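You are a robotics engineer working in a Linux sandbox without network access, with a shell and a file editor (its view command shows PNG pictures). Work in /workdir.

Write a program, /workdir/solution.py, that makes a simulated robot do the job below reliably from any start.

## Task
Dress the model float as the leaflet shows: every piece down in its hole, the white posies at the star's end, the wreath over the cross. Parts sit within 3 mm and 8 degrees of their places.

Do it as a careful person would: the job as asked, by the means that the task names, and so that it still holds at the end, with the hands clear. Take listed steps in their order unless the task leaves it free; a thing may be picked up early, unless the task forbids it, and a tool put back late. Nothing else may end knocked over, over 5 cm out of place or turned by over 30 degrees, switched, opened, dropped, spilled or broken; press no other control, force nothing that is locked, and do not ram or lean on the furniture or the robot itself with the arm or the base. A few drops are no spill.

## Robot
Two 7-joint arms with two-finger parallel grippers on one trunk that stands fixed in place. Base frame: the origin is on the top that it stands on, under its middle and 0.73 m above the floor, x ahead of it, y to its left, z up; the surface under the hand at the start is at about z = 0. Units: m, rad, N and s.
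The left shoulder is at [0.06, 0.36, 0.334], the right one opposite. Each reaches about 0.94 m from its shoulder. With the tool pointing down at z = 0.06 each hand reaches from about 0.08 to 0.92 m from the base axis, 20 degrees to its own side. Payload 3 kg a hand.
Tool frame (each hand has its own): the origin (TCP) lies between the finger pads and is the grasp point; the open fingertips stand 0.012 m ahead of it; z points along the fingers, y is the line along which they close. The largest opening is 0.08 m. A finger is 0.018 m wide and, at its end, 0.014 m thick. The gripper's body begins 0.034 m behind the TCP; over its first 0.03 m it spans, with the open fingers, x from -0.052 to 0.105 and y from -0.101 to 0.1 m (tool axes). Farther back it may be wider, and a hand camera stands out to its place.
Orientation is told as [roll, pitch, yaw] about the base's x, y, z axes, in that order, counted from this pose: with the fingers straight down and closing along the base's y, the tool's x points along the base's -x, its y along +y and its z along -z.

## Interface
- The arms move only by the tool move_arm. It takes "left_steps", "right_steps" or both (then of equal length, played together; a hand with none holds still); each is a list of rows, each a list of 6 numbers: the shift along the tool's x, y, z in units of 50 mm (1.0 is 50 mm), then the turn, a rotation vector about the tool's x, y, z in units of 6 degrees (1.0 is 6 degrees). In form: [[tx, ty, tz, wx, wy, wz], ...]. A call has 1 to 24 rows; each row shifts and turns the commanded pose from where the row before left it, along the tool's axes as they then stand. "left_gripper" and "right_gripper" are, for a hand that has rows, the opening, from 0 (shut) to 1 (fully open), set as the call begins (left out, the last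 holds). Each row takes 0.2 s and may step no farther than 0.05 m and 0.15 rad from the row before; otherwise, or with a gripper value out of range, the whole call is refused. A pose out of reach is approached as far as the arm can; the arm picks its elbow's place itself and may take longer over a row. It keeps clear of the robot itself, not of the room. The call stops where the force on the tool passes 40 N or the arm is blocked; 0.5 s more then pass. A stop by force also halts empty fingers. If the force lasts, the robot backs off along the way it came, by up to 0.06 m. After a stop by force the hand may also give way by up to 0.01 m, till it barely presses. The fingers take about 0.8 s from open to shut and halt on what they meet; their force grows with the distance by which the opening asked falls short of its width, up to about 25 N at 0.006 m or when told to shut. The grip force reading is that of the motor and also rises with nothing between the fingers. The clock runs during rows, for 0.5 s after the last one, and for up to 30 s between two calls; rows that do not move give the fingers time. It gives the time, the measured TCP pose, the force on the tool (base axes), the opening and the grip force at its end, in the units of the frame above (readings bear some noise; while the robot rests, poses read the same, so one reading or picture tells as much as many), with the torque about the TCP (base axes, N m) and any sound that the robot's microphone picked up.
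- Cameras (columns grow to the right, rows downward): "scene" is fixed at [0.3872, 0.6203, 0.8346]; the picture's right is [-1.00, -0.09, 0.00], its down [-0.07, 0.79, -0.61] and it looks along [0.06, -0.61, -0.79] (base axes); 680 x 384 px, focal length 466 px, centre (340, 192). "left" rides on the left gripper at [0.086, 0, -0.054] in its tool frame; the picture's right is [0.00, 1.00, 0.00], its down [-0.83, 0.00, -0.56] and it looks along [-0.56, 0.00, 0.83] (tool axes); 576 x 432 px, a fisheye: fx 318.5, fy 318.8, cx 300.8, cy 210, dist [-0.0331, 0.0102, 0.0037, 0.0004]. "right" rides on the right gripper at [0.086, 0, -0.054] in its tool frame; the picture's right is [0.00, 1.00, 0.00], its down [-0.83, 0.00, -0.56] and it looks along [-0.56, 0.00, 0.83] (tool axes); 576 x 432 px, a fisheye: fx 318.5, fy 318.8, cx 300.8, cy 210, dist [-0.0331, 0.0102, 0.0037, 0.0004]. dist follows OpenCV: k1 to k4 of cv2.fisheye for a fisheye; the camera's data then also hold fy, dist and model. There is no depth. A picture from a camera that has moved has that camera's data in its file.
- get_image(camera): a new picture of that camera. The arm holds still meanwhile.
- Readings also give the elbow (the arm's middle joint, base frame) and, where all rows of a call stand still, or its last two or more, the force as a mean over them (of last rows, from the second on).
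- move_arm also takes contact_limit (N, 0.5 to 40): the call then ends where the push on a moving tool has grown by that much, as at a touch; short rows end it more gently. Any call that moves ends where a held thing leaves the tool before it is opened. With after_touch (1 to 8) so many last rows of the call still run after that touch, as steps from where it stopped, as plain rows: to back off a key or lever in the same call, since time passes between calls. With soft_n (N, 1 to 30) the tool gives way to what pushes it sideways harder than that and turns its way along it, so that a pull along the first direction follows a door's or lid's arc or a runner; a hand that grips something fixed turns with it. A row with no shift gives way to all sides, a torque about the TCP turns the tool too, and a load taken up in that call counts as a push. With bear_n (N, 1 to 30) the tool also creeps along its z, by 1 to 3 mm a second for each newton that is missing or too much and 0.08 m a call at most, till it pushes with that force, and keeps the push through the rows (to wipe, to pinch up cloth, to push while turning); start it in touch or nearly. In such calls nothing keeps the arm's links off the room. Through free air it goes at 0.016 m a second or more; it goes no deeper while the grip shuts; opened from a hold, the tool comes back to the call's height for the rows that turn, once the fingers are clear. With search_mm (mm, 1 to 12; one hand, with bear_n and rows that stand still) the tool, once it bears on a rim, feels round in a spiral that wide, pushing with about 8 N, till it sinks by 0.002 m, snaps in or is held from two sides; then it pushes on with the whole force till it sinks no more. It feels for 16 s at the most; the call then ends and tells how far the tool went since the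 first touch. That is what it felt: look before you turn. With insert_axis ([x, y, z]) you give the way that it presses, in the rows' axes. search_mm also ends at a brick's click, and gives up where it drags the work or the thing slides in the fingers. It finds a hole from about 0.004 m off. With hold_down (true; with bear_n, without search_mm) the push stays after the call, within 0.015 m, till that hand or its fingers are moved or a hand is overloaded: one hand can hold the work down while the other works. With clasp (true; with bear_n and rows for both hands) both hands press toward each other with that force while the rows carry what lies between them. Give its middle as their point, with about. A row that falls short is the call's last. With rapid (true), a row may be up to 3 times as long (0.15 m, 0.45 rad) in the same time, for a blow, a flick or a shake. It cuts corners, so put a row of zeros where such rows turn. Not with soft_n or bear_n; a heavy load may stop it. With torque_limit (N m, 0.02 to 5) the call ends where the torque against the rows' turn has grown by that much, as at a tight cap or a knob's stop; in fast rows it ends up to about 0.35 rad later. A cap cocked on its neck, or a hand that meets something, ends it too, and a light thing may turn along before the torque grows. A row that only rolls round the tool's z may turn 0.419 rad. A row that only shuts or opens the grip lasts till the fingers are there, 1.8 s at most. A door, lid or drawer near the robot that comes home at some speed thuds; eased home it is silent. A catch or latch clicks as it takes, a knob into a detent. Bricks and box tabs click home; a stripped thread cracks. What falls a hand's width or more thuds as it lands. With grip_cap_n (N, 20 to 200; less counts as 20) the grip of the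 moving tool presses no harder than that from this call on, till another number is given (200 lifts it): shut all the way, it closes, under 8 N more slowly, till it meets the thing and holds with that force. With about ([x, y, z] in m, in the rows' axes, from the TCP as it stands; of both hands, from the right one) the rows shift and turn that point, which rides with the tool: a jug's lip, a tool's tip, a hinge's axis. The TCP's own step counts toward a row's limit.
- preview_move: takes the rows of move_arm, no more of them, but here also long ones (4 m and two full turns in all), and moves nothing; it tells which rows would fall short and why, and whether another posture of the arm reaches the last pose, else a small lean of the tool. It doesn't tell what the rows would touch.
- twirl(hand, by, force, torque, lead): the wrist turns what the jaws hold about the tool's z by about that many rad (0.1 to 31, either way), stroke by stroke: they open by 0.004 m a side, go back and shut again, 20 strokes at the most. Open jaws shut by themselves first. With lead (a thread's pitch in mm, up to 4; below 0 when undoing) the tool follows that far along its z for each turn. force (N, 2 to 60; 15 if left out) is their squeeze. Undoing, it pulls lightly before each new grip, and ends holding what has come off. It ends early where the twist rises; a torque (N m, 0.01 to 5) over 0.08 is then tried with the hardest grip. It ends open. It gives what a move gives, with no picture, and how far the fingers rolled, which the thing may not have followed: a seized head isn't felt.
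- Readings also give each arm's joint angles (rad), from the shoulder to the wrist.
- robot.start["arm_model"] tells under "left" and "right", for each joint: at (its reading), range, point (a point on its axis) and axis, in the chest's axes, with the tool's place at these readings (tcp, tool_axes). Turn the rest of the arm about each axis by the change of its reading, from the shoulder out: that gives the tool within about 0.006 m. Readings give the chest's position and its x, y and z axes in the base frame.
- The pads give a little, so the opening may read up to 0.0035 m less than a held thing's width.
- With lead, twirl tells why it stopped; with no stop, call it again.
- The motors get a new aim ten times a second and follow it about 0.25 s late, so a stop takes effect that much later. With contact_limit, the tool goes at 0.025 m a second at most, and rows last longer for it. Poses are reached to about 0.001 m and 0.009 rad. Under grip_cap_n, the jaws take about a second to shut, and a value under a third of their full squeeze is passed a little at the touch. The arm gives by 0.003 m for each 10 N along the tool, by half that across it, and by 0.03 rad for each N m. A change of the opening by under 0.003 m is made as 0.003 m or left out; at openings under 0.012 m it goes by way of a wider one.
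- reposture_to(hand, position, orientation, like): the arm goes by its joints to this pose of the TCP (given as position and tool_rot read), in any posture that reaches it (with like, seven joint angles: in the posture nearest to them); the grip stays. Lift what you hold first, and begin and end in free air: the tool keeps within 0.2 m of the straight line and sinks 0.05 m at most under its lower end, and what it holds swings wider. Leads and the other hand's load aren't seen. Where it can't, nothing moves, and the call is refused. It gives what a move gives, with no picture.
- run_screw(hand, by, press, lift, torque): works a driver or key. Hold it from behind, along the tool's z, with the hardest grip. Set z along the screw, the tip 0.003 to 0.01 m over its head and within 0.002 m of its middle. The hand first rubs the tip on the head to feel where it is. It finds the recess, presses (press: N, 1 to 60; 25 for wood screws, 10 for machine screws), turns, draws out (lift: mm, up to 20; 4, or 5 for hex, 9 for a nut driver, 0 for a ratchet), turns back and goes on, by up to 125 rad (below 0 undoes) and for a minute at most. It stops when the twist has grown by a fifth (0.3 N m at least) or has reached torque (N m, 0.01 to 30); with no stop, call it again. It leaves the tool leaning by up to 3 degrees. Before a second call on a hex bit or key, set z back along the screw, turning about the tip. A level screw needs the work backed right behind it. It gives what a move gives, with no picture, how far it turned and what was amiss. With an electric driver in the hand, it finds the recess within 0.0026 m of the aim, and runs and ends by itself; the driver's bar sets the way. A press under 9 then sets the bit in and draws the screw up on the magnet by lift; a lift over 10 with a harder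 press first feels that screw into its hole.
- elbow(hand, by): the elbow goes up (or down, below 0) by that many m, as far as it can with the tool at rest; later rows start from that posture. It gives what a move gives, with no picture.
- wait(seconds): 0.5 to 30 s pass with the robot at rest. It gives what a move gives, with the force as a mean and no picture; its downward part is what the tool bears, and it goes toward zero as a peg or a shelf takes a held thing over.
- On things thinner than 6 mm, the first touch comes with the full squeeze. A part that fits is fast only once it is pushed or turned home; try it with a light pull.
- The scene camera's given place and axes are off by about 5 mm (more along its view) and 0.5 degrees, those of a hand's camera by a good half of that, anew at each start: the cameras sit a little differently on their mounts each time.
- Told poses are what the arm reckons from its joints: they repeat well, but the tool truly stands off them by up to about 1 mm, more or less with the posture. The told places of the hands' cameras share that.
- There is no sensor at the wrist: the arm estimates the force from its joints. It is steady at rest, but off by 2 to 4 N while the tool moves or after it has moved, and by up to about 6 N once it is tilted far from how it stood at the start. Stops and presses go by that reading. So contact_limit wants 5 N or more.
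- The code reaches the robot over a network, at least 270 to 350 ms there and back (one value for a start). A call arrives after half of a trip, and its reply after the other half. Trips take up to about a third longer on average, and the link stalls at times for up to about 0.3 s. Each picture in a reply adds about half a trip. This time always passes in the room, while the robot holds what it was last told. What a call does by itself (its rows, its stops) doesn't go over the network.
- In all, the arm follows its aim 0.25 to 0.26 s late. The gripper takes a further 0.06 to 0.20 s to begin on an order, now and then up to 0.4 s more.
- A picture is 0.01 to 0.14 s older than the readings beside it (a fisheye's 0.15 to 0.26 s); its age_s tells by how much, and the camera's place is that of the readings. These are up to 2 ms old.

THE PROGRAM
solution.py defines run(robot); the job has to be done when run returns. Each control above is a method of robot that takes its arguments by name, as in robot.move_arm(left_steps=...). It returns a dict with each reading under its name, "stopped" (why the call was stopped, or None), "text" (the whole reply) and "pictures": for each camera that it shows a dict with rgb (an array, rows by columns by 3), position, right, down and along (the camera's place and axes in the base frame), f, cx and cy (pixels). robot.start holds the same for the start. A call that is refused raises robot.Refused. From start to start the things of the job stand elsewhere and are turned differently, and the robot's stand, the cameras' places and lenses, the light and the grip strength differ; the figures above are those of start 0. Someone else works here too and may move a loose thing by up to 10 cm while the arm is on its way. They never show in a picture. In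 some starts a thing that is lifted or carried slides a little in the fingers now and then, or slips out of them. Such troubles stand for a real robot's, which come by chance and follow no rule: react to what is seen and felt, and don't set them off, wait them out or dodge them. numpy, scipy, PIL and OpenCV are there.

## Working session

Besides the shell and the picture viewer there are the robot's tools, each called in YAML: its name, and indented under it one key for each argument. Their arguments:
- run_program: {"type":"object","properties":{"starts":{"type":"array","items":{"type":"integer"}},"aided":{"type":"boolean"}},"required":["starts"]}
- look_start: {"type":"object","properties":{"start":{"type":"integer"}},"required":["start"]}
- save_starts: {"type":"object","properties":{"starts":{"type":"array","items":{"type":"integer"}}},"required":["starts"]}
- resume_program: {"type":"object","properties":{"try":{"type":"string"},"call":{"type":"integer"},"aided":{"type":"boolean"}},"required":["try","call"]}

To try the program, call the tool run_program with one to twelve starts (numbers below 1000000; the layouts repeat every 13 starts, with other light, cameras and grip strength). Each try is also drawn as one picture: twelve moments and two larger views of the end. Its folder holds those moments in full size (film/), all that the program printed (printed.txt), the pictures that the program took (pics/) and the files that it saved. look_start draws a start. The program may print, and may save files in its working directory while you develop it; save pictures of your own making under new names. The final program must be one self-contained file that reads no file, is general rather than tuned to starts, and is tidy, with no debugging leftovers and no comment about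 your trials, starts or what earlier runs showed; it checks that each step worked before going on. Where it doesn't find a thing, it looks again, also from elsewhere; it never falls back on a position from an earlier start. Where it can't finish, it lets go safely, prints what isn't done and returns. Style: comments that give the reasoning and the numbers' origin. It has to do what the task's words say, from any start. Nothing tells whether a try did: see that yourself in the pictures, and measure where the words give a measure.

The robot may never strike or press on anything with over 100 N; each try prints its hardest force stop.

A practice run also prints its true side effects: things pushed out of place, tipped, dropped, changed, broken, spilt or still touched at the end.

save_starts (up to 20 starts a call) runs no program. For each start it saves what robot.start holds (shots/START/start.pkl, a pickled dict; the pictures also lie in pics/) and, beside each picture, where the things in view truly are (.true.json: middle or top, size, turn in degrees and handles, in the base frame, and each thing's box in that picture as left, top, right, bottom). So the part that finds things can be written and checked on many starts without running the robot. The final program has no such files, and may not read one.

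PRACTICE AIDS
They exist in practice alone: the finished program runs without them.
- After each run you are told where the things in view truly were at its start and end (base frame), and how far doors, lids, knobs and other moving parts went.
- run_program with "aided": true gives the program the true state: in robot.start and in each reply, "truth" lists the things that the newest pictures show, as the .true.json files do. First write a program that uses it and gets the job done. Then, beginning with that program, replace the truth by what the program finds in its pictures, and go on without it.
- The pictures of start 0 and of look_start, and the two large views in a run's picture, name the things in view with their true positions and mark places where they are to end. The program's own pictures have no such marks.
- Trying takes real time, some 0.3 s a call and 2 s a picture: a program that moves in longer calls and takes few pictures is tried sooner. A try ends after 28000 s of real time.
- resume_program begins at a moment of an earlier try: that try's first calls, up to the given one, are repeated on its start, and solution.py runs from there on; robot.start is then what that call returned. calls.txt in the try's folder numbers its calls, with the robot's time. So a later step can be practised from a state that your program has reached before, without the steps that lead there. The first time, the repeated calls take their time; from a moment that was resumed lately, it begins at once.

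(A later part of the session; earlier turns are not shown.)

```bash
cd /workdir; cat src/60_plans.py
```

```text
# ---------------------------------------------------------------- paths

def forearm_is_clear(arm, q, heights, margin=0.01):
    """For n postures: whether the forearm keeps off the things on the table."""
    return heights.room(arm.balls(q)[:, :7], LINK + margin).min(1) > LINK + margin - 0.01


def keeps_off_stand(arm, q):
    hand = carry(arm.forward(q)[0], ROUGH_HAND[ROUGH_HAND[:, 2] < -0.1])
    return (KEEP_OUT_MAP.room(arm.balls(q)[:, :7], LINK - 0.015).min(1) > 0.04) & (KEEP_OUT_MAP.room(hand, 0).min(1) > 0)


def gap_to_post(arm, q):
    """For n postures: how far the arm stays from the trunk's post; there its links count as 15 mm thinner than their balls."""
    return np.linalg.norm(arm.balls(q)[..., :2], axis=2).min(1) - LINK + 0.015


def arm_is_clear(arm, q, heights):
    return forearm_is_clear(arm, q, heights) & keeps_off_stand(arm, q)


def bulk(load):
    """Points on the hand and on what it holds, in the tool frame."""
    return ROUGH_HAND if load is None else np.vstack([ROUGH_HAND, carry(load.T, load.model.cloud[::5])])


def gap_between(arm, q, other_q):
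    """For n postures of both arms: the least distance between them and what they hold, roughly."""
    tools, others = arm.forward(q)[0], arm.other.forward(other_q)[0]
    mine, theirs = arm.balls(q), arm.other.balls(other_q)
    gaps = [np.linalg.norm(mine[:, :, None] - theirs[:, None], axis=-1).min((1, 2)) - 2 * LINK]
    for own, balls, hand, load in ((tools, mine, others, arm.load), (others, theirs, tools, arm.other.load)):
        gaps.append(OPEN_HAND.distance(carry(inv(hand), balls)).min(1) - LINK)
        if np.linalg.norm((own - hand)[:, :3, 3], axis=1).min() < 0.4:
            gaps.append(OPEN_HAND.distance(carry(inv(hand) @ own, bulk(load)[::2])).min(1))
    return np.min(gaps, axis=0)


def find_path(arm, posture, heights):
    """The corners of the way across to a posture, at the lowest safe height; it is reached straight up and left straight down."""
    ends, points, other = np.array([arm.joints, posture]), bulk(arm.load), arm.other.joints[None]
    tools = np.array([arm.tool, arm.forward(ends)[0][1]])
    levels = tools[:, 2, 3].min() + np.array([0, 0.03, 0.06, 0.1, 0.14, 0.18, 0.23, 0.28, 0.34, 0.42])

    def lifted(T, q):
        return arm.solve(shifted(T, np.outer(np.maximum(levels - T[..., 2, 3], 0), UP)), q)

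    (ups, spare_up), (downs, spare_down) = lifted(tools[0], ends[0]), lifted(tools[1], ends[1])
    middles, spare_middle = lifted(arm.forward((ups + downs) / 2)[0], (ups + downs) / 2)
    fair = np.flatnonzero((spare_up > 0) & (spare_down > 0))
    # If the even way is barred, one that swings out through the arm's home may be free, or one whose sag is lifted.
    ways = [[ups[k], downs[k]] for k in fair]
    ways += [[ups[k], np.r_[home(arm)[:6], (ups[k, 6] + downs[k, 6]) / 2], downs[k]] for k in fair]
    ways += [[ups[k], middles[k], downs[k]] for k in fair if spare_middle[k] > 0]
    best, best_gap = None, -np.inf
    for corners in ways:
        q = evenly(corners)
        swept = carry(arm.forward(q)[0], points)
        # The arm lags by a quarter second, which cuts 2 cm off the corners.
        if heights.room(swept, 0.025).min() > 0.015 and forearm_is_clear(arm, evenly([*corners, posture]), heights).all():
            # The robot guards against meeting itself, but may then refuse; so of the ways, the one with most room is taken.
            gap = gap_between(arm, evenly([ends[0], *corners, posture]), other).min()
            gap -= 0.1 * (KEEP_OUT_MAP.room(swept, 0).min() < 0 or not keeps_off_stand(arm, q).all())
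            gap -= 0.05 * (not forearm_is_clear(arm, q, heights, 0.035).all())  # the elbow may drift by that much
            if gap > best_gap + 0.005:
                best, best_gap = corners, gap
            # A load isn't taken on a long, high way round for the sake of the last centimetres.
            if gap > min(0.027 if arm.load else 0.05, gap_between(arm, ends, other).min() - 0.005):
                break
    if best is None:
        raise Hitch(f"the {arm.side} arm has no free way")
    return best


def ways_out(arm, heights):
    """Poses near by, the best first, that lift a boxed-in hand away from the robot itself. It turns where a joint nears its end."""
    shifts, now = RANDOM.uniform((-0.06, -0.06, 0), (0.06, 0.06, 0.08), (300, 3)), arm.joints
    ends = np.clip(arm.solve(shifted(arm.tool, shifts), now)[0],
                   np.minimum(arm.range[:, 0] + 0.15, now), np.maximum(arm.range[:, 1] - 0.15, now))
    merit = shifts[:, 2] - 0.3 * np.linalg.norm(shifts[:, :2], axis=1)
    for q in ((now + ends) / 2, ends):
        gap = np.minimum(gap_between(arm, q, arm.other.joints[None]), gap_to_post(arm, q))
        room = heights.room(carry(arm.forward(q)[0], bulk(arm.load)), 5 * MM).min(1)
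        merit += np.minimum(gap, 0.05) + 5 * np.minimum(room, 0.01) + 0.1 * forearm_is_clear(arm, q, heights)
    return arm.forward(ends[np.argsort(-merit)[:40:5]])[0]


def home(arm):
    """The posture in which an arm waits: drawn in, high on its own side and out of the other's way."""
    return np.array([arm.turn_toward(arm.points[0] + (0.9, 0.42 * arm.sign, 0)), -0.6, 0, 2.5, 0, 1.25, arm.REST[6]])


def near_foot(arm, tools):
    return np.linalg.norm(tools[..., :2, 3] - arm.points[0, :2], axis=-1) < 0.3


def waiting_postures(arm, tools):
    """The postures at home while the other hand is at these poses.

    Near this arm's foot, its wide shoulder is turned out of the way, and the third joint undoes the first one's
    turn. The upper arm keeps some lean: upright, the two joints would line up and the robot couldn't tell them apart.
    """
    turn = np.clip(arm.turn_toward(tools[:, :3, 3]) - home(arm)[0], -2.6, 2.6)
    tucked = np.outer(turn, (1, 0, -1, 0, 0, 0, 0)) + np.outer(np.cos(turn), (0, 0, 0, 0.3, 0, 0, 0)) + (0, 0.3, 0, -0.6, 0, 0, 0)
    return home(arm) + tucked * near_foot(arm, tools)[:, None]


def reachable(arm, tools, heights):
    """How far the joints stay from their ends, at the poses and 8 cm above them (below 0: the arm can't be there), and the postures."""
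    spares, postures = np.full(len(tools), -np.inf), np.zeros((len(tools), 7))
    waiting, open_ = waiting_postures(arm.other, tools), np.arange(len(tools))
    for swivel in (0, -0.7, 0.7, 2.2):
        q, spare = arm.solve(tools[open_], q if swivel > 1 else None, swivel)
        above, spare_above = arm.solve(raised(tools[open_], 0.08), q)
        spare = np.where(np.abs(q[:, 2]) < 1.3, np.minimum(spare, spare_above), -1)  # beyond, the shoulder has flipped over
        # The robot's guard wants a few centimetres round the other arm and the trunk's post: 6 cm counts as 0.4 rad, which is plenty.
        post = gap_to_post(arm, q)
        room = 0.04 + 6 * np.minimum(gap_between(arm, q, waiting[open_]), post)
        room = np.where(forearm_is_clear(arm, q, heights, 0.035), room, np.minimum(room, 0.18))
        room = np.where(arm_is_clear(arm, q, heights) & forearm_is_clear(arm, above, heights), room, -1)
        room[(tools[open_, 0, 3] < -0.02) & (tools[open_, 1, 3] * arm.sign < 0)] = -1  # wound round the post, it couldn't get back
        worth = np.minimum(spare, room) - 0.035 * min(abs(swivel), 1.5)
        better = worth > spares[open_]
        spares[open_[better]], postures[open_[better]] = worth[better], q[better]
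        # Laying the elbow over may win room; far over it is laid only to take the forearm past the post.
        cramped = (spare > 0) & (room < np.minimum(spare, 0.3)) & ((swivel != 0.7) | (post < 0.045))
        open_, q = open_[cramped], q[cramped]
        if not len(open_):
            break
    return spares, postures


def heading_of(tool):
    """The way that the hand's camera faces."""
    return np.arctan2(-tool[0, 1], tool[1, 1])


def viewpoint(arm, target, heading, lean, distance, heights, scenery=None):
    """A tool pose from which the camera looks at the target, as near to the wish as the arm and the things allow."""
    turn, tilt = np.mgrid[-np.pi:np.pi:24j, -0.6:0.6:5j].reshape(2, -1)
    turn -= turn[np.abs(turn).argmin()]
    looking_down = np.array([[0, 1, 0], [1, 0, 0], [0, 0, -1]])
    axes = rot(np.outer(heading + turn, UP)) @ rot(np.outer(lean + tilt, (0, -1, 0))) @ looking_down
    reach = np.full(len(turn), float(distance))
    for _ in range(4):
        tools = pose(target - axes[:, :, 2] * reach[:, None], axes) @ inv(CAMERA)
        short = 0.017 - heights.room(carry(tools, bulk(arm.load)), 0.025).min(1)
        reach += np.clip(short + MM, 0, 0.2) / -axes[:, 2, 2]
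    spare, q = reachable(arm, tools, heights)
    merit = -np.abs(turn) - 5 * tilt ** 2 - 8 * reach + 2 * np.minimum(spare, 0.4)
    if scenery:
        sight = target - axes[:, None, :, 2] * np.arange(0.05, 0.25, 0.01)[:, None]
        merit -= 3 * (np.minimum(scenery.room(sight, 0), KEEP_OUT_MAP.room(sight, 0)).min(1) < 0)
    good = (spare > 0.12) & (short < 0) & (KEEP_OUT_MAP.room(carry(tools, bulk(arm.load)), 0.02).min(1) > 0)
    if not good.any():
        raise Hitch(f"the {arm.side} camera can't be brought over that spot")
    return tools[np.argmax(np.where(good, merit, -np.inf))]


def clear_above(tool, load, heights, least):
    """The pose raised by so much at least, and till the hand and its load are over all that is near."""
    return raised(tool, max(least, 0.017 - heights.room(carry(tool, bulk(load)), 0.025).min()))


# ---------------------------------------------------------------- grips

FINGER_GAP = 3.5 * MM  # on each side of a piece; its place is known to a millimetre or so


class Site:
    """A place for the pads: the TCP's height on the piece's axis, the width there, and the way the fingers close.

    `across` is "x" or "y" of the piece, "round" for any way round the axis, or "z" for end to end.
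    The mound has 16 "facets"; held by the ridges between them, it would roll in the pads.
    """

    def __init__(self, role, height, width, across):
        self.role, self.height, self.width, self.across = role, height * MM, width * MM, across
        self.opening = min(self.width + 2 * FINGER_GAP, OPEN)


# A piece can be pushed home by its "head". From its "foot" the other hand can take its head.
# Held by any other site, it can at least be laid down where there is more room.
SITES = {
    "mound": [Site("head", 14, 54, "facets"), Site("head", 21.5, 53, "facets"), Site("foot", -14, 17.6, "x"), Site("foot", -14, 17.6, "y")],
    "knocker": [Site("head", 23, 12, "y"), Site("foot", -2, 42, "x"), Site("other", 8.5, 41, "z")],
    "candlestick": [Site("head", 31, 18, "round"), Site("foot", 1.5, 23.5, "round"), Site("foot", -4, 23.5, "round"),
                    Site("other", 14, 52, "z")],
    "white posy": [Site("head", 45, 29, "round"), Site("foot", 17, 22.5, "round"), Site("other", 24, 72, "z")],
    "lantern": [Site("head", 50, 28, "round"), Site("foot", 23, 24, "round"), Site("foot", 1.5, 23.5, "round")],
    "taper": [Site("head", 34, 12, "round"), Site("foot", 0, 12, "round")],
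    # The lip of the cross's finial, at 111 mm, must lie on the pads' faces: on their edge it hooks.
    "cross": [Site("head", 109.5, 13, "x"), Site("head", 100, 12, "y"), Site("foot", 15, 12, "x")],
    "wreath": [Site("head", 14, 40, "round")],
}
SITES["pink posy"] = SITES["white posy"]
PITCHES = {"head": [0] + [s * p for p in range(10, 51, 10) for s in (-1, 1)],
           "foot": [s * p for p in range(60, 181, 15) for s in (-1, 1)], "other": [0]}
RUN_IN = 0.025  # the last stretch to a piece goes along the fingers
SHALLOWEST = 9 * MM  # the fingertips have to pass a round piece's axis by 3 mm, or they squeeze it out


def grips_at(kind, site, turn_step, pitches):
    """Tool poses in the piece's frame. At pitch 0 the fingers point along the axis, from the head to the pin."""
    if site.across == "z":
        frames = [rot(UP * a) @ rot((s * np.pi / 2, 0, 0)) for a in np.arange(0, 360, turn_step) * DEG for s in (-1, 1)]
        pitches = [0]
    else:
        turns = {"round": np.arange(0, 360, turn_step), "facets": np.arange(11.25, 360, 22.5), "y": (0, 180), "x": (90, 270)}[site.across]
        frames = [rot(UP * a * DEG) @ FINGERS_DOWN for a in turns]
    pitched = pose((0, 0, site.height), np.array(frames)[None] @ rot(np.outer(pitches, (0, DEG, 0)))[:, None])
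    # The piece must not touch the palm, nor the fingers while they stand open.
    hand = Model(gripper_solids(site.opening), spacing=None)
    fits = hand.distance(carry(inv(pitched[:, 0]), MODELS[kind].cloud)).min(1) > 1.5 * MM
    return pitched[fits].reshape(-1, 4, 4)


def ahead(T, by):
    """The pose moved along the fingers."""
    return T @ pose(np.multiply.outer(by, UP))


def plan_handover(giver, load, scene):
    """Poses for both hands at which the other one can take the load by its head."""
    taker, heights = giver.other, scene.safe_heights()
    site = SITES[load.kind][0]
    grips = load.T @ grips_at(load.kind, site, 15, [0, -12, 12])
    hand = Model(gripper_solids(load.opening), spacing=None)
    points = np.vstack([fingers(site.opening, 4), BODY[::4]])
    gaps = np.min([hand.distance(carry(ahead(grips, -back), points)).min(1) for back in (0, 0.03, 0.06)], axis=0)
    grips = grips[gaps >= min(gaps.max(), 6 * MM) - 0.1 * MM]
    if gaps.max() < 3 * MM:
        return []
    # Draw places between the arms, with the piece's head leaning to the taker.
    n = 1200
    lean = rot(UP * (taker.sign * np.pi / 2 + RANDOM.uniform(-1.6, 1.6, (n, 1)))) @ rot(np.outer(RANDOM.uniform(0, 1.7, n), (0, 1, 0)))
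    pieces = pose(RANDOM.uniform((0.34, -0.16, 0.15), (0.6, 0.16, 0.36), (n, 3)), lean @ rot(UP * RANDOM.uniform(-np.pi, np.pi, (n, 1))))
    gives = pieces @ inv(load.T)
    gives = gives[(gives[:, 2, 2] < 0.1) & (gives[:, 1, 2] * taker.sign > 0.2)]
    gives = np.repeat(gives, 4, axis=0)
    takes = gives @ grips[RANDOM.integers(len(grips), size=len(gives))]
    low = np.minimum(heights.room(carry(gives, bulk(load)), 0.025).min(1), heights.room(carry(takes, ROUGH_HAND), 0.025).min(1))
    gives, takes = gives[low > 0.03], takes[low > 0.03]
    if not len(gives):
        return []
    (q_give, spare_give), (q_take, spare_take) = giver.solve(gives), taker.solve(takes)
    spare = np.min([spare_give, spare_take, giver.solve(ahead(gives, -0.08), q_give)[1],
                    taker.solve(ahead(takes, -0.1), q_take)[1]], axis=0)
    links = np.linalg.norm(giver.balls(q_give)[:, :, None] - taker.balls(q_take)[:, None], axis=-1).min((1, 2))
    good = (spare > 0.15) & (links > 2 * LINK + 0.05) & arm_is_clear(giver, q_give, heights) & arm_is_clear(taker, q_take, heights)
    strain = ((q_give - giver.REST) ** 2 + (q_take - taker.REST) ** 2) @ (giver.PULL + 0.03)
    # Should it drop, a piece may bounce and roll about as far as it fell: so it should be low, and that far from the table's edge.
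    fall, to_edge = takes[:, 2, 3], scene.table.inside_by(takes[:, :3, 3])
    merit = np.minimum(spare, 0.5) - 0.2 * strain - 2 * fall - 4 * np.maximum(fall - to_edge, 0)
< truncated lines 256-259 >
...plan_place(arm, load, goal, near, wide):
    """The best tool pose that puts the load at the goal or turned alike, or None. `near` is a fine map of that spot.

    A piece drops its last millimetres by itself if the fingertips touch down first. One that is
    already in the fingers gets more leeway, lest a millimetre of error undo the plan it was taken by.
    """
    count, taken = TURNS[load.kind] or 36, load is arm.load
    tools = goal @ pose((0, 0, 0), rot(np.outer(np.arange(count) * 2 * np.pi / count, UP))) @ inv(load.T)
    if tools[0, 2, 2] > -np.cos((62 if taken else 56) * DEG):
        return None
    margin = clearance(near, raised(tools, (4.5 if taken else 2) * MM), load.opening)
    spare, q = reachable(arm, tools, wide)
    merit = 200 * np.minimum(margin, 6 * MM) + 2 * np.minimum(spare, 0.5) - 0.2 * np.abs(q[:, 6] - arm.joints[6])
    good = (margin >= (1 if taken else 2) * MM) & (spare > (0.08 if taken else 0.14))
    return tools[np.argmax(np.where(good, merit, -np.inf))] if good.any() else None


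def squareness(site, piece_axes, tool_axes):
    """The direction in the piece that the fingers should close along, of those that the site allows the nearest."""
    closing = tool_axes[..., :, 1]
    axis = piece_axes[:, "xyz".find(site.across)]  # "round" and "facets" give the last, z
    along = (closing @ axis)[..., None]
    return unit(along * axis if site.across in "xyz" else closing - along * axis)


def askew_grips(piece, site, heights):
    """Tool poses and openings that fit into corners where the hand can't line up with the piece.

    The fingers close up to 42 degrees off square, and the piece turns square as they shut. Each row of
    numbers is the hand's lean and heading, the grip's shift along the piece, and how much less deep it is.
    """
    cloud = carry(piece.T, piece.model.cloud)

    def grips(rows):
        tools = ahead(pose(carry(piece.T, np.outer(site.height + rows[:, 3], UP)), leaning(rows)), -rows[:, 4])
        x, y, z = np.abs(carry(inv(tools), cloud) + (0, 0, 0.1)).T
        passed = (x < 11.5 * MM) & (z < 0.114)
        openings = 2 * ((y * passed).max(0) + FINGER_GAP)
        skew = angle(squareness(site, piece.T[:3, :3], tools[:, :3, :3]), tools[:, :3, 1])
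        return tools, openings, skew, (skew < 42 * DEG) & (openings < OPEN) & ~((z < 0.068) & (x < 56 * MM)).any(0)

    def merit_of(rows):
        tools, openings, skew, fits = grips(rows)
        merit = -3 * skew - np.hypot(rows[:, 0], rows[:, 1]) - 60 * np.abs(rows[:, 3]) - 80 * rows[:, 4]
        body, tips = carry(tools[fits], BODY[::3]), carry(tools[fits], fingers(openings[fits], 4))
        body = np.concatenate([body, body[:, ::2] - RUN_IN * tools[fits, None, :3, 2]], 1)
        for margin, weight in ((3 * MM, 3), (4.5 * MM, 1)):
            short = np.hstack([margin + MM - heights.room(body, margin), 1.8 * MM - heights.room(tips, margin)])
            merit[fits] -= weight * np.sqrt(np.clip(short / (5 * MM), 0, 1).sum(1))
        return np.where(fits, merit, -np.inf)

    slide, shallow = 0 if site.across == "z" else 5 * MM, 12 * MM if site.across in "xy" else SHALLOWEST
    tools, openings, _, fits = grips(best_of(merit_of, (-0.8, -0.8, -4, -slide, 0), (0.8, 0.8, 4, slide, shallow))[0])
    return tools[fits], openings[fits]


def square_grips(piece, site, heights):
    """Tool poses and openings for all the grips that line up with the piece."""
    roll = 0 if TURNS[piece.kind] else np.arctan2(piece.T[2, 1], piece.T[2, 0])  # so that one of them closes level
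    tools = piece.T @ flat_pose(0, 0, 0, roll) @ grips_at(piece.kind, site, 7.5, PITCHES[site.role])
    tools = tools[tools[:, 2, 2] < -0.5]
    # A low piece is taken a little above its axis, so that the fingertips stay off what it lies on.
    # Those that lean along it reach deeper with their lower corners.
    short = 1.6 * MM - heights.room(carry(tools, fingers(site.opening, 3)), 0).min(1, initial=1)
    tools = ahead(tools, np.maximum(short, 0) / tools[:, 2, 2])[short < SHALLOWEST + 3 * MM * np.abs(tools[:, 2, 0])]
    return tools, np.full(len(tools), site.opening)


class Load(Thing):
    """A piece in the fingers, posed in the tool frame: as it was gripped, and as it was last seen."""

    def __init__(self, piece, tool, site, opening):
        super().__init__(piece.kind, piece.model, inv(tool) @ piece.T)
        # The pads turn it square and centre it.
        self.untouched, middle = self.T, spot(self.T, UP * site.height)
        square = swing(squareness(site, self.T[:3, :3], np.eye(3)), np.eye(3)[1])
        self.T = self.gripped = pose(middle * (1, 0, 1), square) @ shifted(self.T, -middle)
        self.opening, self.doubts = opening, 0  # the latter counts the pictures in a row that didn't show it well
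        # The turns (degrees) at which it is yet to be tried in its hole. The mound's peg is hidden, and goes in within 4 degrees.
        self.tries = [0, 5, -5, 11, -11, 22, -22] if site.across == "facets" else [0, 0, 0]


class Pick:
    """A way to take a piece: with which arm, at which site, tool pose and opening, and how good a way it is."""

    def __init__(self, piece, arm, site, tool, opening, margin, merit):
        self.piece, self.arm, self.site, self.tool = piece, arm, site, tool
        self.opening, self.margin, self.merit = opening, margin, merit

    @property
    def start(self):
        return ahead(self.tool, -RUN_IN)

    @property
    def load(self):
        return Load(self.piece, self.tool, self.site, self.opening)


def list_picks(piece, others, arms, grips=square_grips):
    """All ways to take the piece that keep clear of the others."""
    without, within = spot_map(others, piece.centre), Heights([piece], piece.centre, 0.1, MM)
    wide, picks = table_map(others), []
    for rank, site in enumerate(SITES[piece.kind]):
        tools, openings = grips(piece, site, without)
        before = ahead(tools, -RUN_IN)
        margin = np.minimum(clearance(without, tools, openings), clearance(without, before, openings))
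        good = (margin >= 2 * MM) & (tools[:, 2, 2] < -np.cos(51 * DEG))
        good &= within.room(carry(before, fingers(openings, 3)), MM).min(1, initial=1) > 0
        # An upright hand is the easiest to place with, and its camera should look down rather than along.
        skew = angle(squareness(site, piece.T[:3, :3], tools[:, :3, :3]), tools[:, :3, 1])
        shallow = np.maximum(spot(inv(tools) @ piece.T, UP * site.height)[:, 2] - 3 * MM, 0)
        merit = (300 * np.minimum(margin, 4.5 * MM) + 50 * margin - 2.5 * angle(tools[:, :3, 2], -UP) + 0.5 * tools[:, 2, 0]
                 - 6 * skew - 150 * shallow - 0.3 * rank - {"head": 0, "foot": 2, "other": 4}[site.role])
        best = np.argsort(np.where(good, -merit, np.inf))[:min(good.sum(), 200)]
        for arm in arms if len(best) else []:
            spare, q = reachable(arm, tools[best], wide)
            ease = 2 * np.minimum(spare, 0.4) - 0.1 * np.abs(q[:, 6] - arm.joints[6]) + arm.sign * piece.centre[1]
            picks += [Pick(piece, arm, site, tools[k], openings[k], margin[k], merit[k] + ease[i])
                      for i, k in enumerate(best) if spare[i] > 0.12]
    return picks


# ---------------------------------------------------------------- making room

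def in_the_way(pick, pieces):
    """Those of the pieces that the hand would meet."""
    tools = np.array([pick.tool, pick.start])
    hand = carry(tools, np.vstack([BODY, fingers(pick.opening)])).reshape(-1, 3)
    return [piece for piece in pieces if np.linalg.norm((piece.centre - pick.piece.centre)[:2]) < 0.2
            and Heights([piece], piece.centre, 0.09, 2 * MM).room(hand, 4 * MM).min() < MM]


def roominess(heights, table, points, level):
    """How much space these places leave for the hand, and to the table's edge.

    6 cm is enough for the fingers, 13 cm for the palm, and 19 cm for the wrist at the leaflet and at the post.
    """
    wrist = np.minimum(heights.apart(points, 0.2), 0.19) + np.minimum(np.linalg.norm(points[..., :2], axis=-1), 0.19)
    heights = heights.at_least(KEEP_OUT_MAP.map)
    return (2 * np.minimum(heights.apart(points, level + 0.008), 0.06) + np.minimum(heights.apart(points, level + 0.045), 0.13)
            + wrist + 3 * np.minimum(table.inside_by(points), 0.07) + 0.3 * np.minimum(table.inside_by(points), 0.2))


def resting_places(arm, heights, table):
    """Places on the table within the arm's reach, and how good they are for a piece that is to be taken up again."""
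    spots = np.mgrid[0.05:0.9:0.02, -0.7:0.7:0.02, 0:1].reshape(3, -1).T
    own, other = (np.linalg.norm((spots - one.points[0])[:, :2], axis=1) for one in (arm, arm.other))
    # A hand works with ease from 0.36 to 0.67 m out. Nearer its foot it is cramped, and the other one is boxed in there.
    merit = roominess(heights, table, spots, 0) - 0.5 * np.maximum(own - 0.67, 0) - 2 * np.maximum(0.36 - np.minimum(own, other), 0)
    return spots[own < 0.86], merit[own < 0.86]


def plan_rest(arm, load, things, table):
    """A tool pose that lays the load on an open part of the table, as flat as the hand can lean for."""
    rows = RANDOM.uniform((-0.8, -0.8, -np.pi), (0.8, 0.8, np.pi), (3000, 3))
    tools, lean = pose((0, 0, 0), leaning(rows)), np.hypot(rows[:, 0], rows[:, 1])
    lowest = np.minimum(carry(tools @ load.T, load.model.corners)[..., 2].min(1) - 0.5 * MM,
                        carry(tools, np.vstack([fingers(load.opening, 9), BODY[::9]]))[..., 2].min(1) - 3 * MM)
    centres = spot(tools @ load.T, load.model.centre)
    tools = shifted(tools, -np.c_[centres[:, :2], lowest])
    # The flattest come first; in a narrow place only a steeper one may leave room for the hand.
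    tools = tools[np.argsort(centres[:, 2] - lowest + 0.004 * lean + (lean > 50 * DEG))[np.r_[:100, 100:900:10]]]
    wide = table_map(things)
    spots, merit = resting_places(arm, wide, table)
    merit -= 0.05 * np.linalg.norm(spots - arm.tool[:3, 3], axis=1)
    for _ in range(24):
        place = spots[merit.argmax()]
        there = shifted(tools, place)
        near = spot_map(things, place)
        spare = reachable(arm, there, wide)[0] * (near.room(carry(there @ load.T, load.model.cloud), 0.01).min(1) > 0)
        good = np.flatnonzero((spare > 0.2) & (clearance(near, there, load.opening) >= 2 * MM))
        if len(good):
            return there[good[0]]
        merit[np.linalg.norm(spots - place, axis=1) < 0.05] = -np.inf
    raise Hitch(f"there is no room to lay the {load.kind} down")


class Push:
    """A way to shove a piece with a fingertip: the hand comes down at the tool pose and moves by the stroke."""

    def __init__(self, piece, arm, tool, opening, stroke, merit):
        self.piece, self.arm, self.tool, self.opening, self.stroke, self.merit = piece, arm, tool, opening, stroke, merit

    @property
    def start(self):
        return self.tool


def list_strokes(piece, others, near, table):
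    """Level shifts that are open to the piece, each with the room that it wins; the best first."""
    axis, cloud = piece.T[:3, 2], carry(piece.T, piece.model.cloud)
    turns = np.arange(48) * 7.5 * DEG + np.arctan2(axis[1], axis[0])
    strokes = np.stack([np.cos(turns), np.sin(turns), 0 * turns], 1)[:, None] * np.arange(1, 10)[:, None] * 0.01
    # Shrunk by 3 mm, a wall doesn't bar the way of a piece that slides along it.
    sunk = min(near.room(cloud, -3 * MM).min(), 0) - 3 * MM
    free = np.cumprod(near.room(cloud + strokes[:, :, None], -3 * MM).min(2) > sunk, axis=1) > 0
    points = carry(piece.T, np.outer([site.height for site in SITES[piece.kind][:2]], UP))
    wide, level = table_map(others), cloud[:, 2].min()
    won = (roominess(wide, table, points + strokes[:, :, None], level) - roominess(wide, table, points, level)).mean(2)
    if not TURNS[piece.kind] and abs(axis[2]) < 0.5:  # pushed from the side, a round piece rolls on and on
        won *= np.where(np.abs(np.sin(turns - turns[0])) < 0.3, 1, 0.3)[:, None]
    won = np.where(free, won - 0.1 * np.linalg.norm(strokes, axis=2), 0)
    return [(strokes[k, won[k].argmax()], won[k].max()) for k in np.argsort(-won.max(1)) if won[k].max() > 0.025]


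def list_pushes(piece, others, arms, table):
    """Ways to shove the piece to where there is more room.

    The hand comes down as far as it can. Each row of numbers is its lean and heading, its
    opening, and where one fingertip stands: along the stroke and across it, from the piece's middle.
    """
    without, within = spot_map(others, piece.centre), Heights([piece], piece.centre, 0.24, MM)
    wide, pushes = table_map(others), []
    for stroke, won in list_strokes(piece, others, without, table)[:10]:
        for share in (1, 0.75, 0.5):  # it should end where the piece can be taken
            moved = Thing(piece.kind, piece.model, shifted(piece.T, share * stroke))
            if any(pick.margin >= 3 * MM for pick in list_picks(moved, others, [arms[0], arms[0].other])):
                stroke, won = share * stroke, won + 0.05
                break
        way, side = unit(stroke), np.cross(UP, unit(stroke))
        passed, soon = without.along(stroke).at_least(within.map), within.along(way * 9 * MM)

        def hands(rows, every):
            openings = np.where(rows[:, 3] > 0.012, rows[:, 3], 0)
            tools = pose(piece.centre + rows[:, 4:] @ [way, side], leaning(rows))
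            tools = shifted(tools, -tools[:, :3, 1] * (openings[:, None] / 2 + 7 * MM) - tools[:, :3, 2] * 12 * MM)
            tips = carry(tools, fingers(openings, every))
            lift = np.outer(-np.minimum(passed.room(carry(tools, BODY[::every]), 3 * MM).min(1) - 3 * MM,
                                        passed.room(tips, 3 * MM).min(1) - 1.5 * MM), UP)
            tips += lift[:, None]
            bite = -soon.room(tips, 0)
            touch = bite > 0
            off_line = np.abs((((tips - piece.centre) @ side) * touch).sum(1)) / np.maximum(touch.sum(1), 1)
            merit = np.minimum(bite.max(1), 10 * MM) - 0.5 * off_line - 0.003 * np.hypot(rows[:, 0], rows[:, 1])
            return shifted(tools, lift), openings, merit - 0.2 * np.maximum(np.abs(rows[:, 5]) - 0.01, 0)

        rows = best_of(lambda rows: hands(rows, 3)[2], (-0.7, -0.7, -4, -0.02, -piece.model.radius - 0.02, -0.02),
                       (0.7, 0.7, 4, 0.06, piece.model.radius, 0.02))[0]
        tools, openings, merit = hands(rows, 1)
        good = np.flatnonzero(merit > 2 * MM)
        merit -= np.maximum(spot(tools, 12 * MM * UP)[:, 2] - piece.centre[2], 0) / 3  # pushed above its middle, a piece rolls
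        for arm in arms if len(good) else []:
            spare = np.minimum(reachable(arm, tools[good], wide)[0], reachable(arm, shifted(tools[good], stroke), wide)[0])
            pushes += [Push(piece, arm, tools[k], openings[k], stroke, 300 * merit[k] + 20 * won) for k in good[spare > 0.12]]
        if len(pushes) > 40:
            break
    return pushes
```

```bash
cd /workdir; cat src/70_job.py | head -330
```

```text
# ---------------------------------------------------------------- the job

# The sweep over the table: the spot that a camera looks at, its heading (degrees) and its lean (rad).
# Each part of the table shows in three pictures or more, and the headings differ enough to calibrate by.
SWEEP = {"right": [(0.66, -0.3, 45, 0), (0.7, -0.15, 0, 0.15), (0.55, -0.38, -45, 0),
                   (0.43, 0, -60, 0.1), (0.43, 0, 45, 0), (0.43, 0.02, 110, 0.3)],
         "left": [(0.3, 0.3, 0, 0.1), (0.45, 0.02, 45, 0), (0.43, 0, -45, 0),
                  (0.4, 0.02, -120, 0.2), (0.15, 0.17, -135, 0.25), (0.2, 0.2, -45, 0)]}
# How far a piece may be from where it was gripped (tool axes), and how far from a guess once it has slid.
# The pads hold it far more truly than one picture can tell its distance or its lean.
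FIRM = np.array([1 * MM, 0.7 * MM, 0.1 * MM, 1.5 * DEG, 0.2 * DEG, 2 * DEG])
SLID = np.array([2.5 * MM, 0.7 * MM, 2.5 * MM, 1 * DEG, 5 * DEG, 2 * DEG])
THINNEST = 4 * MM  # the least opening that an 8 mm pin can read
DOUBTS = 3     # poor pictures in a row before a load is laid down; one may be due to a ground of its own colour
PATIENCE = 20  # setbacks in a row before a step is put off
ROUNDS = 2     # times that the steps are gone through
RESCUES = 10   # moves that may be spent on pieces before their turn


def likely_slides(load, view, backdrop, turn):
    """The poses that best match the picture's colours, of those that the load may have slid to.

    It slides between the pads, and turns about the line that they close along by `turn` at the most.
    """
    slides = np.zeros((1, 6))
    for draws, spread, count in ((1500, 1, 8), (60, 0.25, 5)):
        slides = np.repeat(slides, draws, axis=0)
        slides += RANDOM.normal(size=slides.shape) * (7 * MM, 0, 11 * MM, 0, turn / 2, 0) * spread
        poses = pose(slides[:, :3], rot(slides[:, 3:])) @ load.gripped
        x, y, z = np.abs(carry(poses, load.model.cloud) - 2 * MM * UP).T
        pinched = ((x < 10 * MM) & (z < 11 * MM) & (y > view.opening / 2 - 2 * MM)).any(0) & (np.abs(slides[:, 4]) < turn)
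        best = np.argsort(np.where(pinched, -judge(backdrop, load.model, view.tool @ poses, every=2)[0], np.inf))[:count]
        slides = slides[best]
    return list(view.tool @ poses[best])


class Job:
    def __init__(self, robot):
        readings = dict(robot.start)
        self.arms = left, right = [Arm(robot, side, readings) for side in ("left", "right")]
        left.other, right.other = right, left
        self.scene, self.sure = None, False  # what lies where, and whether that still holds
        self.setbacks, self.tried = 0, []    # since the last success: their number, and the tool poses that the hand came down to
        self.rescues, self.left_lying = 0, []

    # ------------------------------------------------------------ moving and looking

    def travel(self, arm, posture, heights, opening=None):
        """Take the arm to a posture. The way is planned anew where the robot has put its elbow elsewhere, or was boxed in."""
        for _ in range(8):
            try:
                if arm.go_by(find_path(arm, posture, heights), posture, opening):
                    return
            except Hitch:
                if not arm.is_boxed_in():
                    raise
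                arm.try_each(ways_out(arm, self.scene.heights() if self.scene else UNSEEN))
        raise Hitch(f"the {arm.side} arm can't keep to its way")

    def park(self, arm, work, heights):
        """Have the arm wait at home while the other works at a pose. Its shoulder isn't turned with the other hand near it."""
        waiting = waiting_postures(arm, work[None])[0]
        if np.abs(waiting - arm.joints)[:6].max() > 0.4:
            if near_foot(arm, arm.other.tool):
                self.travel(arm.other, home(arm.other), heights)
            self.travel(arm, waiting, heights)
        arm.parked = True

    def go(self, arm, goal, heights, opening=None, work=None):
        """Take the tool to the goal, in the posture that suits the pose where it will then work."""
        work = goal if work is None else work
        posture, spare = arm.solve(goal[None], reachable(arm, work[None], heights)[1])
        if spare[0] < 0:
            raise Hitch(f"the {arm.side} hand can't reach its aim")
        # An arm that only has to turn its shoulder back does so once this hand has left its foot.
        leaving = near_foot(arm.other, arm.tool) and not near_foot(arm.other, np.array([goal, work])).any()
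        if not (leaving and arm.other.parked):
            self.park(arm.other, work, heights)
        self.travel(arm, posture[0], heights, opening)
        self.park(arm.other, work, heights)

    def look(self, arm, expected=None):
        """A picture, in which the load is measured first: it may have slid."""
        view = arm.look()
        if arm.load:
            self.find_load(arm, view, expected)
        view.robot_parts += [holder.held for holder in self.arms if holder.load]
        return view

    def look_at(self, arm, target, heading, lean=0.45, distance=0.2, heights=None):
        """Take the camera over a target; unless told otherwise, so high that a thing that was moved isn't hit."""
        scenery = None if heights is UNSEEN else self.scene.heights()
        heights, target = heights or self.scene.safe_heights(), np.asarray(target)
        self.go(arm, viewpoint(arm, target, heading, lean, distance, heights, scenery), heights,
                opening=None if arm.load else OPEN)
        return self.look(arm)

    def find_load(self, arm, view, expected):
        load, tool = arm.load, arm.tool
        if arm.width < THINNEST:
            arm.load = None
            raise Trouble(f"the {load.kind} has slipped out of the fingers")
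        others = self.scene.around(arm.held, 0)
        best = Fit(load.model, tool @ load.gripped, [view], FIRM, tool, others, spreads=(5, 2.5, 1.5))
        if best.count and best.support < 0.65:
            backdrop = [Backdrop(view, self.scene.table, self.scene.things)]
            # Held by a rim, it may turn by 60 degrees; the small turns are searched apart, lest the large ones crowd them out.
            guesses = likely_slides(load, view, backdrop, 25 * DEG) + likely_slides(load, view, backdrop, 75 * DEG)
            guesses += [tool @ pose((0, 0, 0), rot((0, turn * DEG, 0))) @ load.gripped for turn in (-15, 15)]
            guesses += [tool @ between(load.gripped, load.untouched, share) for share in (0, 0.5, 1)]
            guesses += [] if expected is None else [expected]
            slid = max((Fit(load.model, T, [view], SLID, tool, others, spreads=(6, 4, 2.5, 1.5)) for T in guesses),
                       key=lambda fit: fit.support)
            # So loose a fit finds more edges than a firm one even if nothing has slid, and may then be 3.5 mm off. Hence it
            # has to find a quarter more of the outline; a tenth will do for a small turn that the colours speak for too.
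            firm_colours, slid_colours = judge(backdrop, load.model, np.array([best.T, slid.T]))[0]
            likely = slid_colours - firm_colours > 0.05 * abs(firm_colours) and angle(slid.T[:3, 2], best.T[:3, 2]) < 25 * DEG
            if (slid.support > max(best.support + (0.1 if likely else 0.25), 0.5)
                    and not sits_at(load.kind, slid.T, tool @ load.gripped, 3.5 * MM, 4 * DEG)):
                best, load.gripped = slid, inv(tool) @ slid.T
        load.doubts = 0 if best.support > 0.4 else load.doubts + 1
        if best.support > 0.5:  # against a ground of its own colour, a fit is worse than the last one
            load.T = inv(tool) @ best.T

    # ------------------------------------------------------------ taking stock

    def survey(self):
        """Look over the whole table from above all that can stand on it, then nearer by for what is still missing."""
        sweeps = {arm: [] for arm in self.arms}
        for arm in self.arms:
            if arm.width < THINNEST:
                arm.load = None
        for arm in self.arms:
            shift = RANDOM.uniform(-25, 25) if self.scene else 0  # a second sweep shouldn't miss what the first did
            for x, y, heading, lean in SWEEP[arm.side]:
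                with contextlib.suppress(Hitch):
                    sweeps[arm].append(self.look_at(arm, (x, y, 0), (heading + shift) * DEG, lean, 0.39, UNSEEN))
            if len(sweeps[arm]) < 4:
                raise Trouble(f"the {arm.side} camera couldn't look over the table")
        views = [view for arm in self.arms for view in sweeps[arm]]
        untuned = [arm for arm in self.arms[::-1] if not arm.calibrated]
        for arm in untuned:
            arm.mount[:], arm.white[:] = np.eye(4), table_colour(sweeps[arm])
        scene = Scene(views, self.arms)
        for arm in untuned:
            calibrate(scene.float, sweeps[arm], arm.mount)
        scene.fit(scene.float, views, spreads=(6, 4, 2, 1))
        backdrops = scene.take_stock(views, self.scene)
        self.scene = scene
        for arm in untuned:
            self.tune(arm, sweeps[arm])
        for piece in list(scene.loose):  # from far off, one end of a lying piece may be taken for the other
            if piece in scene.loose and not scene.holder_of(piece):
                with contextlib.suppress(Trouble):
                    self.find_again(piece)
        for place in scene.hiding_places(backdrops) if scene.lacks() else []:
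            if scene.lacks():
                with contextlib.suppress(Hitch):
                    self.search(place)
        self.sure = True

    def tune(self, arm, far_views):
        """Near views of the float tell a camera's shift on its mount from its turn; far ones alone can't."""
        scene, facing_in = self.scene, -arm.sign * 45 * DEG
        views = [self.look_at(arm, spot(scene.float.T, (0, 0, 0.09)), facing_in + turn * DEG, lean, 0.19, scene.heights())
                 for turn, lean in ((-90, 0.5), (0, 0.3), (90, 0.5))]
        calibrate(scene.float, far_views + views, arm.mount, scene.but(scene.float))
        for view in views:
            scene.confirm([view])
        arm.calibrated = True

    def search(self, place, hunches=()):
        """Look at a place from three sides, with the arm that is half stretched there, and find what lies there anew."""
        scene, views = self.scene, []
        arm = min(self.arms, key=lambda arm: abs(np.linalg.norm((place - arm.points[0])[:2]) - 0.45) + bool(arm.load))
        out = place - arm.points[0]
        for turn in np.array([-80, 0, 80]) + RANDOM.uniform(-25, 25):
            with contextlib.suppress(Hitch):
                views.append(self.look_at(arm, place, np.arctan2(out[1], out[0]) + turn * DEG, 0.35, 0.26))
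        if len(views) < 2:
            raise Hitch(f"the {arm.side} camera can't be brought over that spot")
        scene.confirm(views)
        lying = [piece for piece in scene.loose if not scene.holder_of(piece) and np.linalg.norm((piece.centre - place)[:2]) < 0.05]
        scene.loose = [piece for piece in scene.loose if piece not in lying]
        scene.find_pieces([Backdrop(view, scene.table, scene.things) for view in views], [*hunches, *lying])

    def find_again(self, piece):
        """Find a piece whose pose is in doubt; one that was let go of or pushed may have rolled on."""
        scene = self.scene
        scene.loose.remove(piece)
        missing = scene.missing(piece.kind)
        for _ in range(2):
            with contextlib.suppress(Hitch):
                self.search(piece.centre, [Thing(piece.kind, piece.model, piece.T, FREE)])
            if scene.missing(piece.kind) < missing:
                return
        raise Trouble(f"the {piece.kind} isn't where it was")

    def measure(self, piece, views):
        """Find the piece and what stands near it as this hand's camera sees them."""
        scene = self.scene
        scene.confirm(views[-1:])
        for other in scene.loose:
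            if other is not piece and np.linalg.norm(other.centre - piece.centre) < 0.16:
                fit = Fit(other.model, other.T, views, other.slack / 2, others=scene.around(other))
                if fit.count > 25 and fit.support > 0.55 and (other.slack is FLAT or len(views) > 2):
                    other.T = fit.T
        fit = scene.fit(piece, views[-1:] if piece.slack is FLAT else views, spreads=(6, 4, 2, 1.5))
        if fit.support < 0.35:
            raise Trouble(f"the {piece.kind} isn't where it was")

    def inspect(self):
        """Whether every piece shows in its place, seen from the float's four sides. Those that don't are struck out."""
        scene, views = self.scene, []
        for arm in self.arms:
            for turn in (0, 90):
                views.append(self.look_at(arm, spot(scene.float.T, (0, 0, 0.12)), -arm.sign * (45 + turn) * DEG, 0.6, 0.3))
        scene.confirm(views)
        for place, piece in list(scene.seated.items()):
            fit = Fit(piece.model, piece.T, views, FREE / 2, others=scene.around(piece), spreads=(4, 2, 1.5))
            # A piece in its hole can't be 3 mm off, but such a fit may be; one that isn't in stands 12 mm high.
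            if fit.count > 30 and (fit.support < 0.35 or not sits_at(piece.kind, fit.T, piece.T, 4 * MM)):
                del scene.seated[place]
        return len(scene.seated) == len(PLACES)

    # ------------------------------------------------------------ taking a piece

    def repeats(self, move):
        """How often a move like this one has led nowhere; one at the same spot with another heading counts as a fifth."""
        return sum(1 if angle(T[:3, 0], move.tool[:3, 0]) < 15 * DEG else 0.2 for T in self.tried
                   if np.linalg.norm((T - move.tool)[:3, 3]) < 0.02)

    def best_first(self, moves):
        return sorted(moves, key=lambda move: move.merit - 2.5 * self.repeats(move), reverse=True)

    def choose_pick(self, pieces, places, arms):
        """The best way to take one of the pieces that leads on to one of the places; else one to lay it down by."""
        scene, spare, seen = self.scene, [], set()
        for grips in (square_grips, askew_grips):
            picks = self.best_first([pick for piece in pieces for pick in list_picks(piece, scene.but(piece), arms, grips)])
            fresh = [pick for pick in picks if self.repeats(pick) < 2]
            for pick in fresh if places else []:
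                load = pick.load
                like = (pick.arm, pick.site, *np.round(load.T[:3, 2], 1), round(load.T[2, 3] / (3 * MM)),
                        *np.round(load.T[:3, 0] * bool(TURNS[load.kind]), 1))
                if like not in seen and len(seen) < 40:
                    seen.add(like)
                    if (pick.site.role == "head" and self.choose_place(pick.arm, load, places)
                            or pick.site.role == "foot" and plan_handover(pick.arm, load, scene)):
                        return pick
            spare += picks
            if any(pick.margin > 3 * MM for pick in fresh):
                break
        # It takes an arm that reaches an open place, and a hand that stands across the piece by 40 degrees, to lay it flat.
        room = {arm: resting_places(arm, scene.heights(), scene.table)[1].max() for arm in arms}
        for pick in spare:
            pick.merit += 10 * room[pick.arm] + 4 * min(angle(pick.tool[:3, 2], -pick.piece.T[:3, 2]), 45 * DEG)
        return next(iter(self.best_first(spare)), None)

    def choose_push(self, piece, arms):
        if self.scene.holder_of(piece) and piece.kind != "wreath":  # its pin holds it
            return None
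        return next(iter(self.best_first(list_pushes(piece, self.scene.but(piece), arms, self.scene.table))), None)

    def choose_clearing(self, piece):
        """A pick or a push that takes a neighbour out of the hand's way to the piece."""
        scene = self.scene
        fixed, neighbours = [*scene.fixtures, *scene.seated.values()], [other for other in scene.loose if other is not piece]
        picks = [pick for grips in (square_grips, askew_grips) for pick in list_picks(piece, fixed, self.arms, grips)]
        crowds = sorted((in_the_way(pick, neighbours) for pick in self.best_first(picks)[:60]), key=len)
        for other in dict.fromkeys(other for crowd in crowds for other in crowd):
            if move := self.choose_pick([other], [], self.arms) or self.choose_push(other, self.arms):
                return move
        return None

    def choose_rescue(self, places):
        """A pick or a push for a piece so near the float that what goes in before it would hem it in."""
        scene = self.scene
        for piece in scene.loose if self.rescues < RESCUES else []:
            if piece not in self.left_lying and FLOAT.distance(spot(inv(scene.float.T), piece.centre)) < 0.12:
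                step = next(place.step for place in PLACES if place.kind == piece.kind)
                by_then = scene.fixtures + [scene.piece_at(place) for place in PLACES if place.step <= step]
                if not any(pick.margin >= 3 * MM for pick in list_picks(piece, by_then, self.arms)):
                    own = [place for place in places if place.kind == piece.kind]
                    if move := self.choose_pick([piece], own, self.arms) or self.choose_push(piece, self.arms):
                        self.rescues += 1
                        return move
                self.left_lying.append(piece)
        return None

    def aim(self, move, views):
        """Measure the move's piece, and shift the move along with it. Gives by how much."""
        piece = move.piece
        before, point = piece.T, spot(inv(piece.T), move.tool[:3, 3])
        self.measure(piece, views)
        shift = spot(piece.T - before, point)
        move.tool = shifted(move.tool, shift)
        return np.linalg.norm(shift)

    def hover(self, move, choose):
        """Measure a piece from near by, choose the move anew and bring the hand over its start. Gives that move."""
        arm, piece, scene = move.arm, move.piece, self.scene
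        self.tried.append(move.tool)
        # One view places a piece that rests on a known level; a leaning one needs views from several sides.
        views = [self.look_at(arm, piece.centre, heading_of(move.tool) + turn * DEG)
                 for turn in ((0,) if piece.slack is FLAT else (-70, 70, 0))]
        shift = self.aim(move, views)
        for _ in range(3):
            self.tried.pop()
            # A way into a tight corner is found by chance, so the old one is kept if it is still free and no other turns up.
            free = clearance(spot_map(scene.but(piece), piece.centre), np.array([move.start, move.tool]), move.opening).all()
            if not (move := choose() or free and shift < 3 * MM and move):
                raise Hitch(f"seen from near by, the {piece.kind} can't be got at")
            self.tried.append(move.tool)
            self.go(arm, clear_above(move.start, None, scene.heights(), 0.03), scene.heights(), move.opening, move.tool)
            views.append(self.look(arm))
            if (shift := self.aim(move, views)) < 2 * MM:
                break
        return move

    def take(self, pick, places):
        arm, piece = pick.arm, pick.piece
        pick = self.hover(pick, lambda: self.choose_pick([piece], places, [arm]))
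        if not arm.feel_to([pick.start, pick.tool]):
            arm.withdraw(ahead(arm.tool, -0.01))
            raise Trouble(f"the hand met something on its way to the {piece.kind}")
        self.close_on(arm, piece, pick.site, pick.opening, anyhow=self.setbacks and not self.scene.holder_of(piece))
        self.scene.loose.remove(piece)
```

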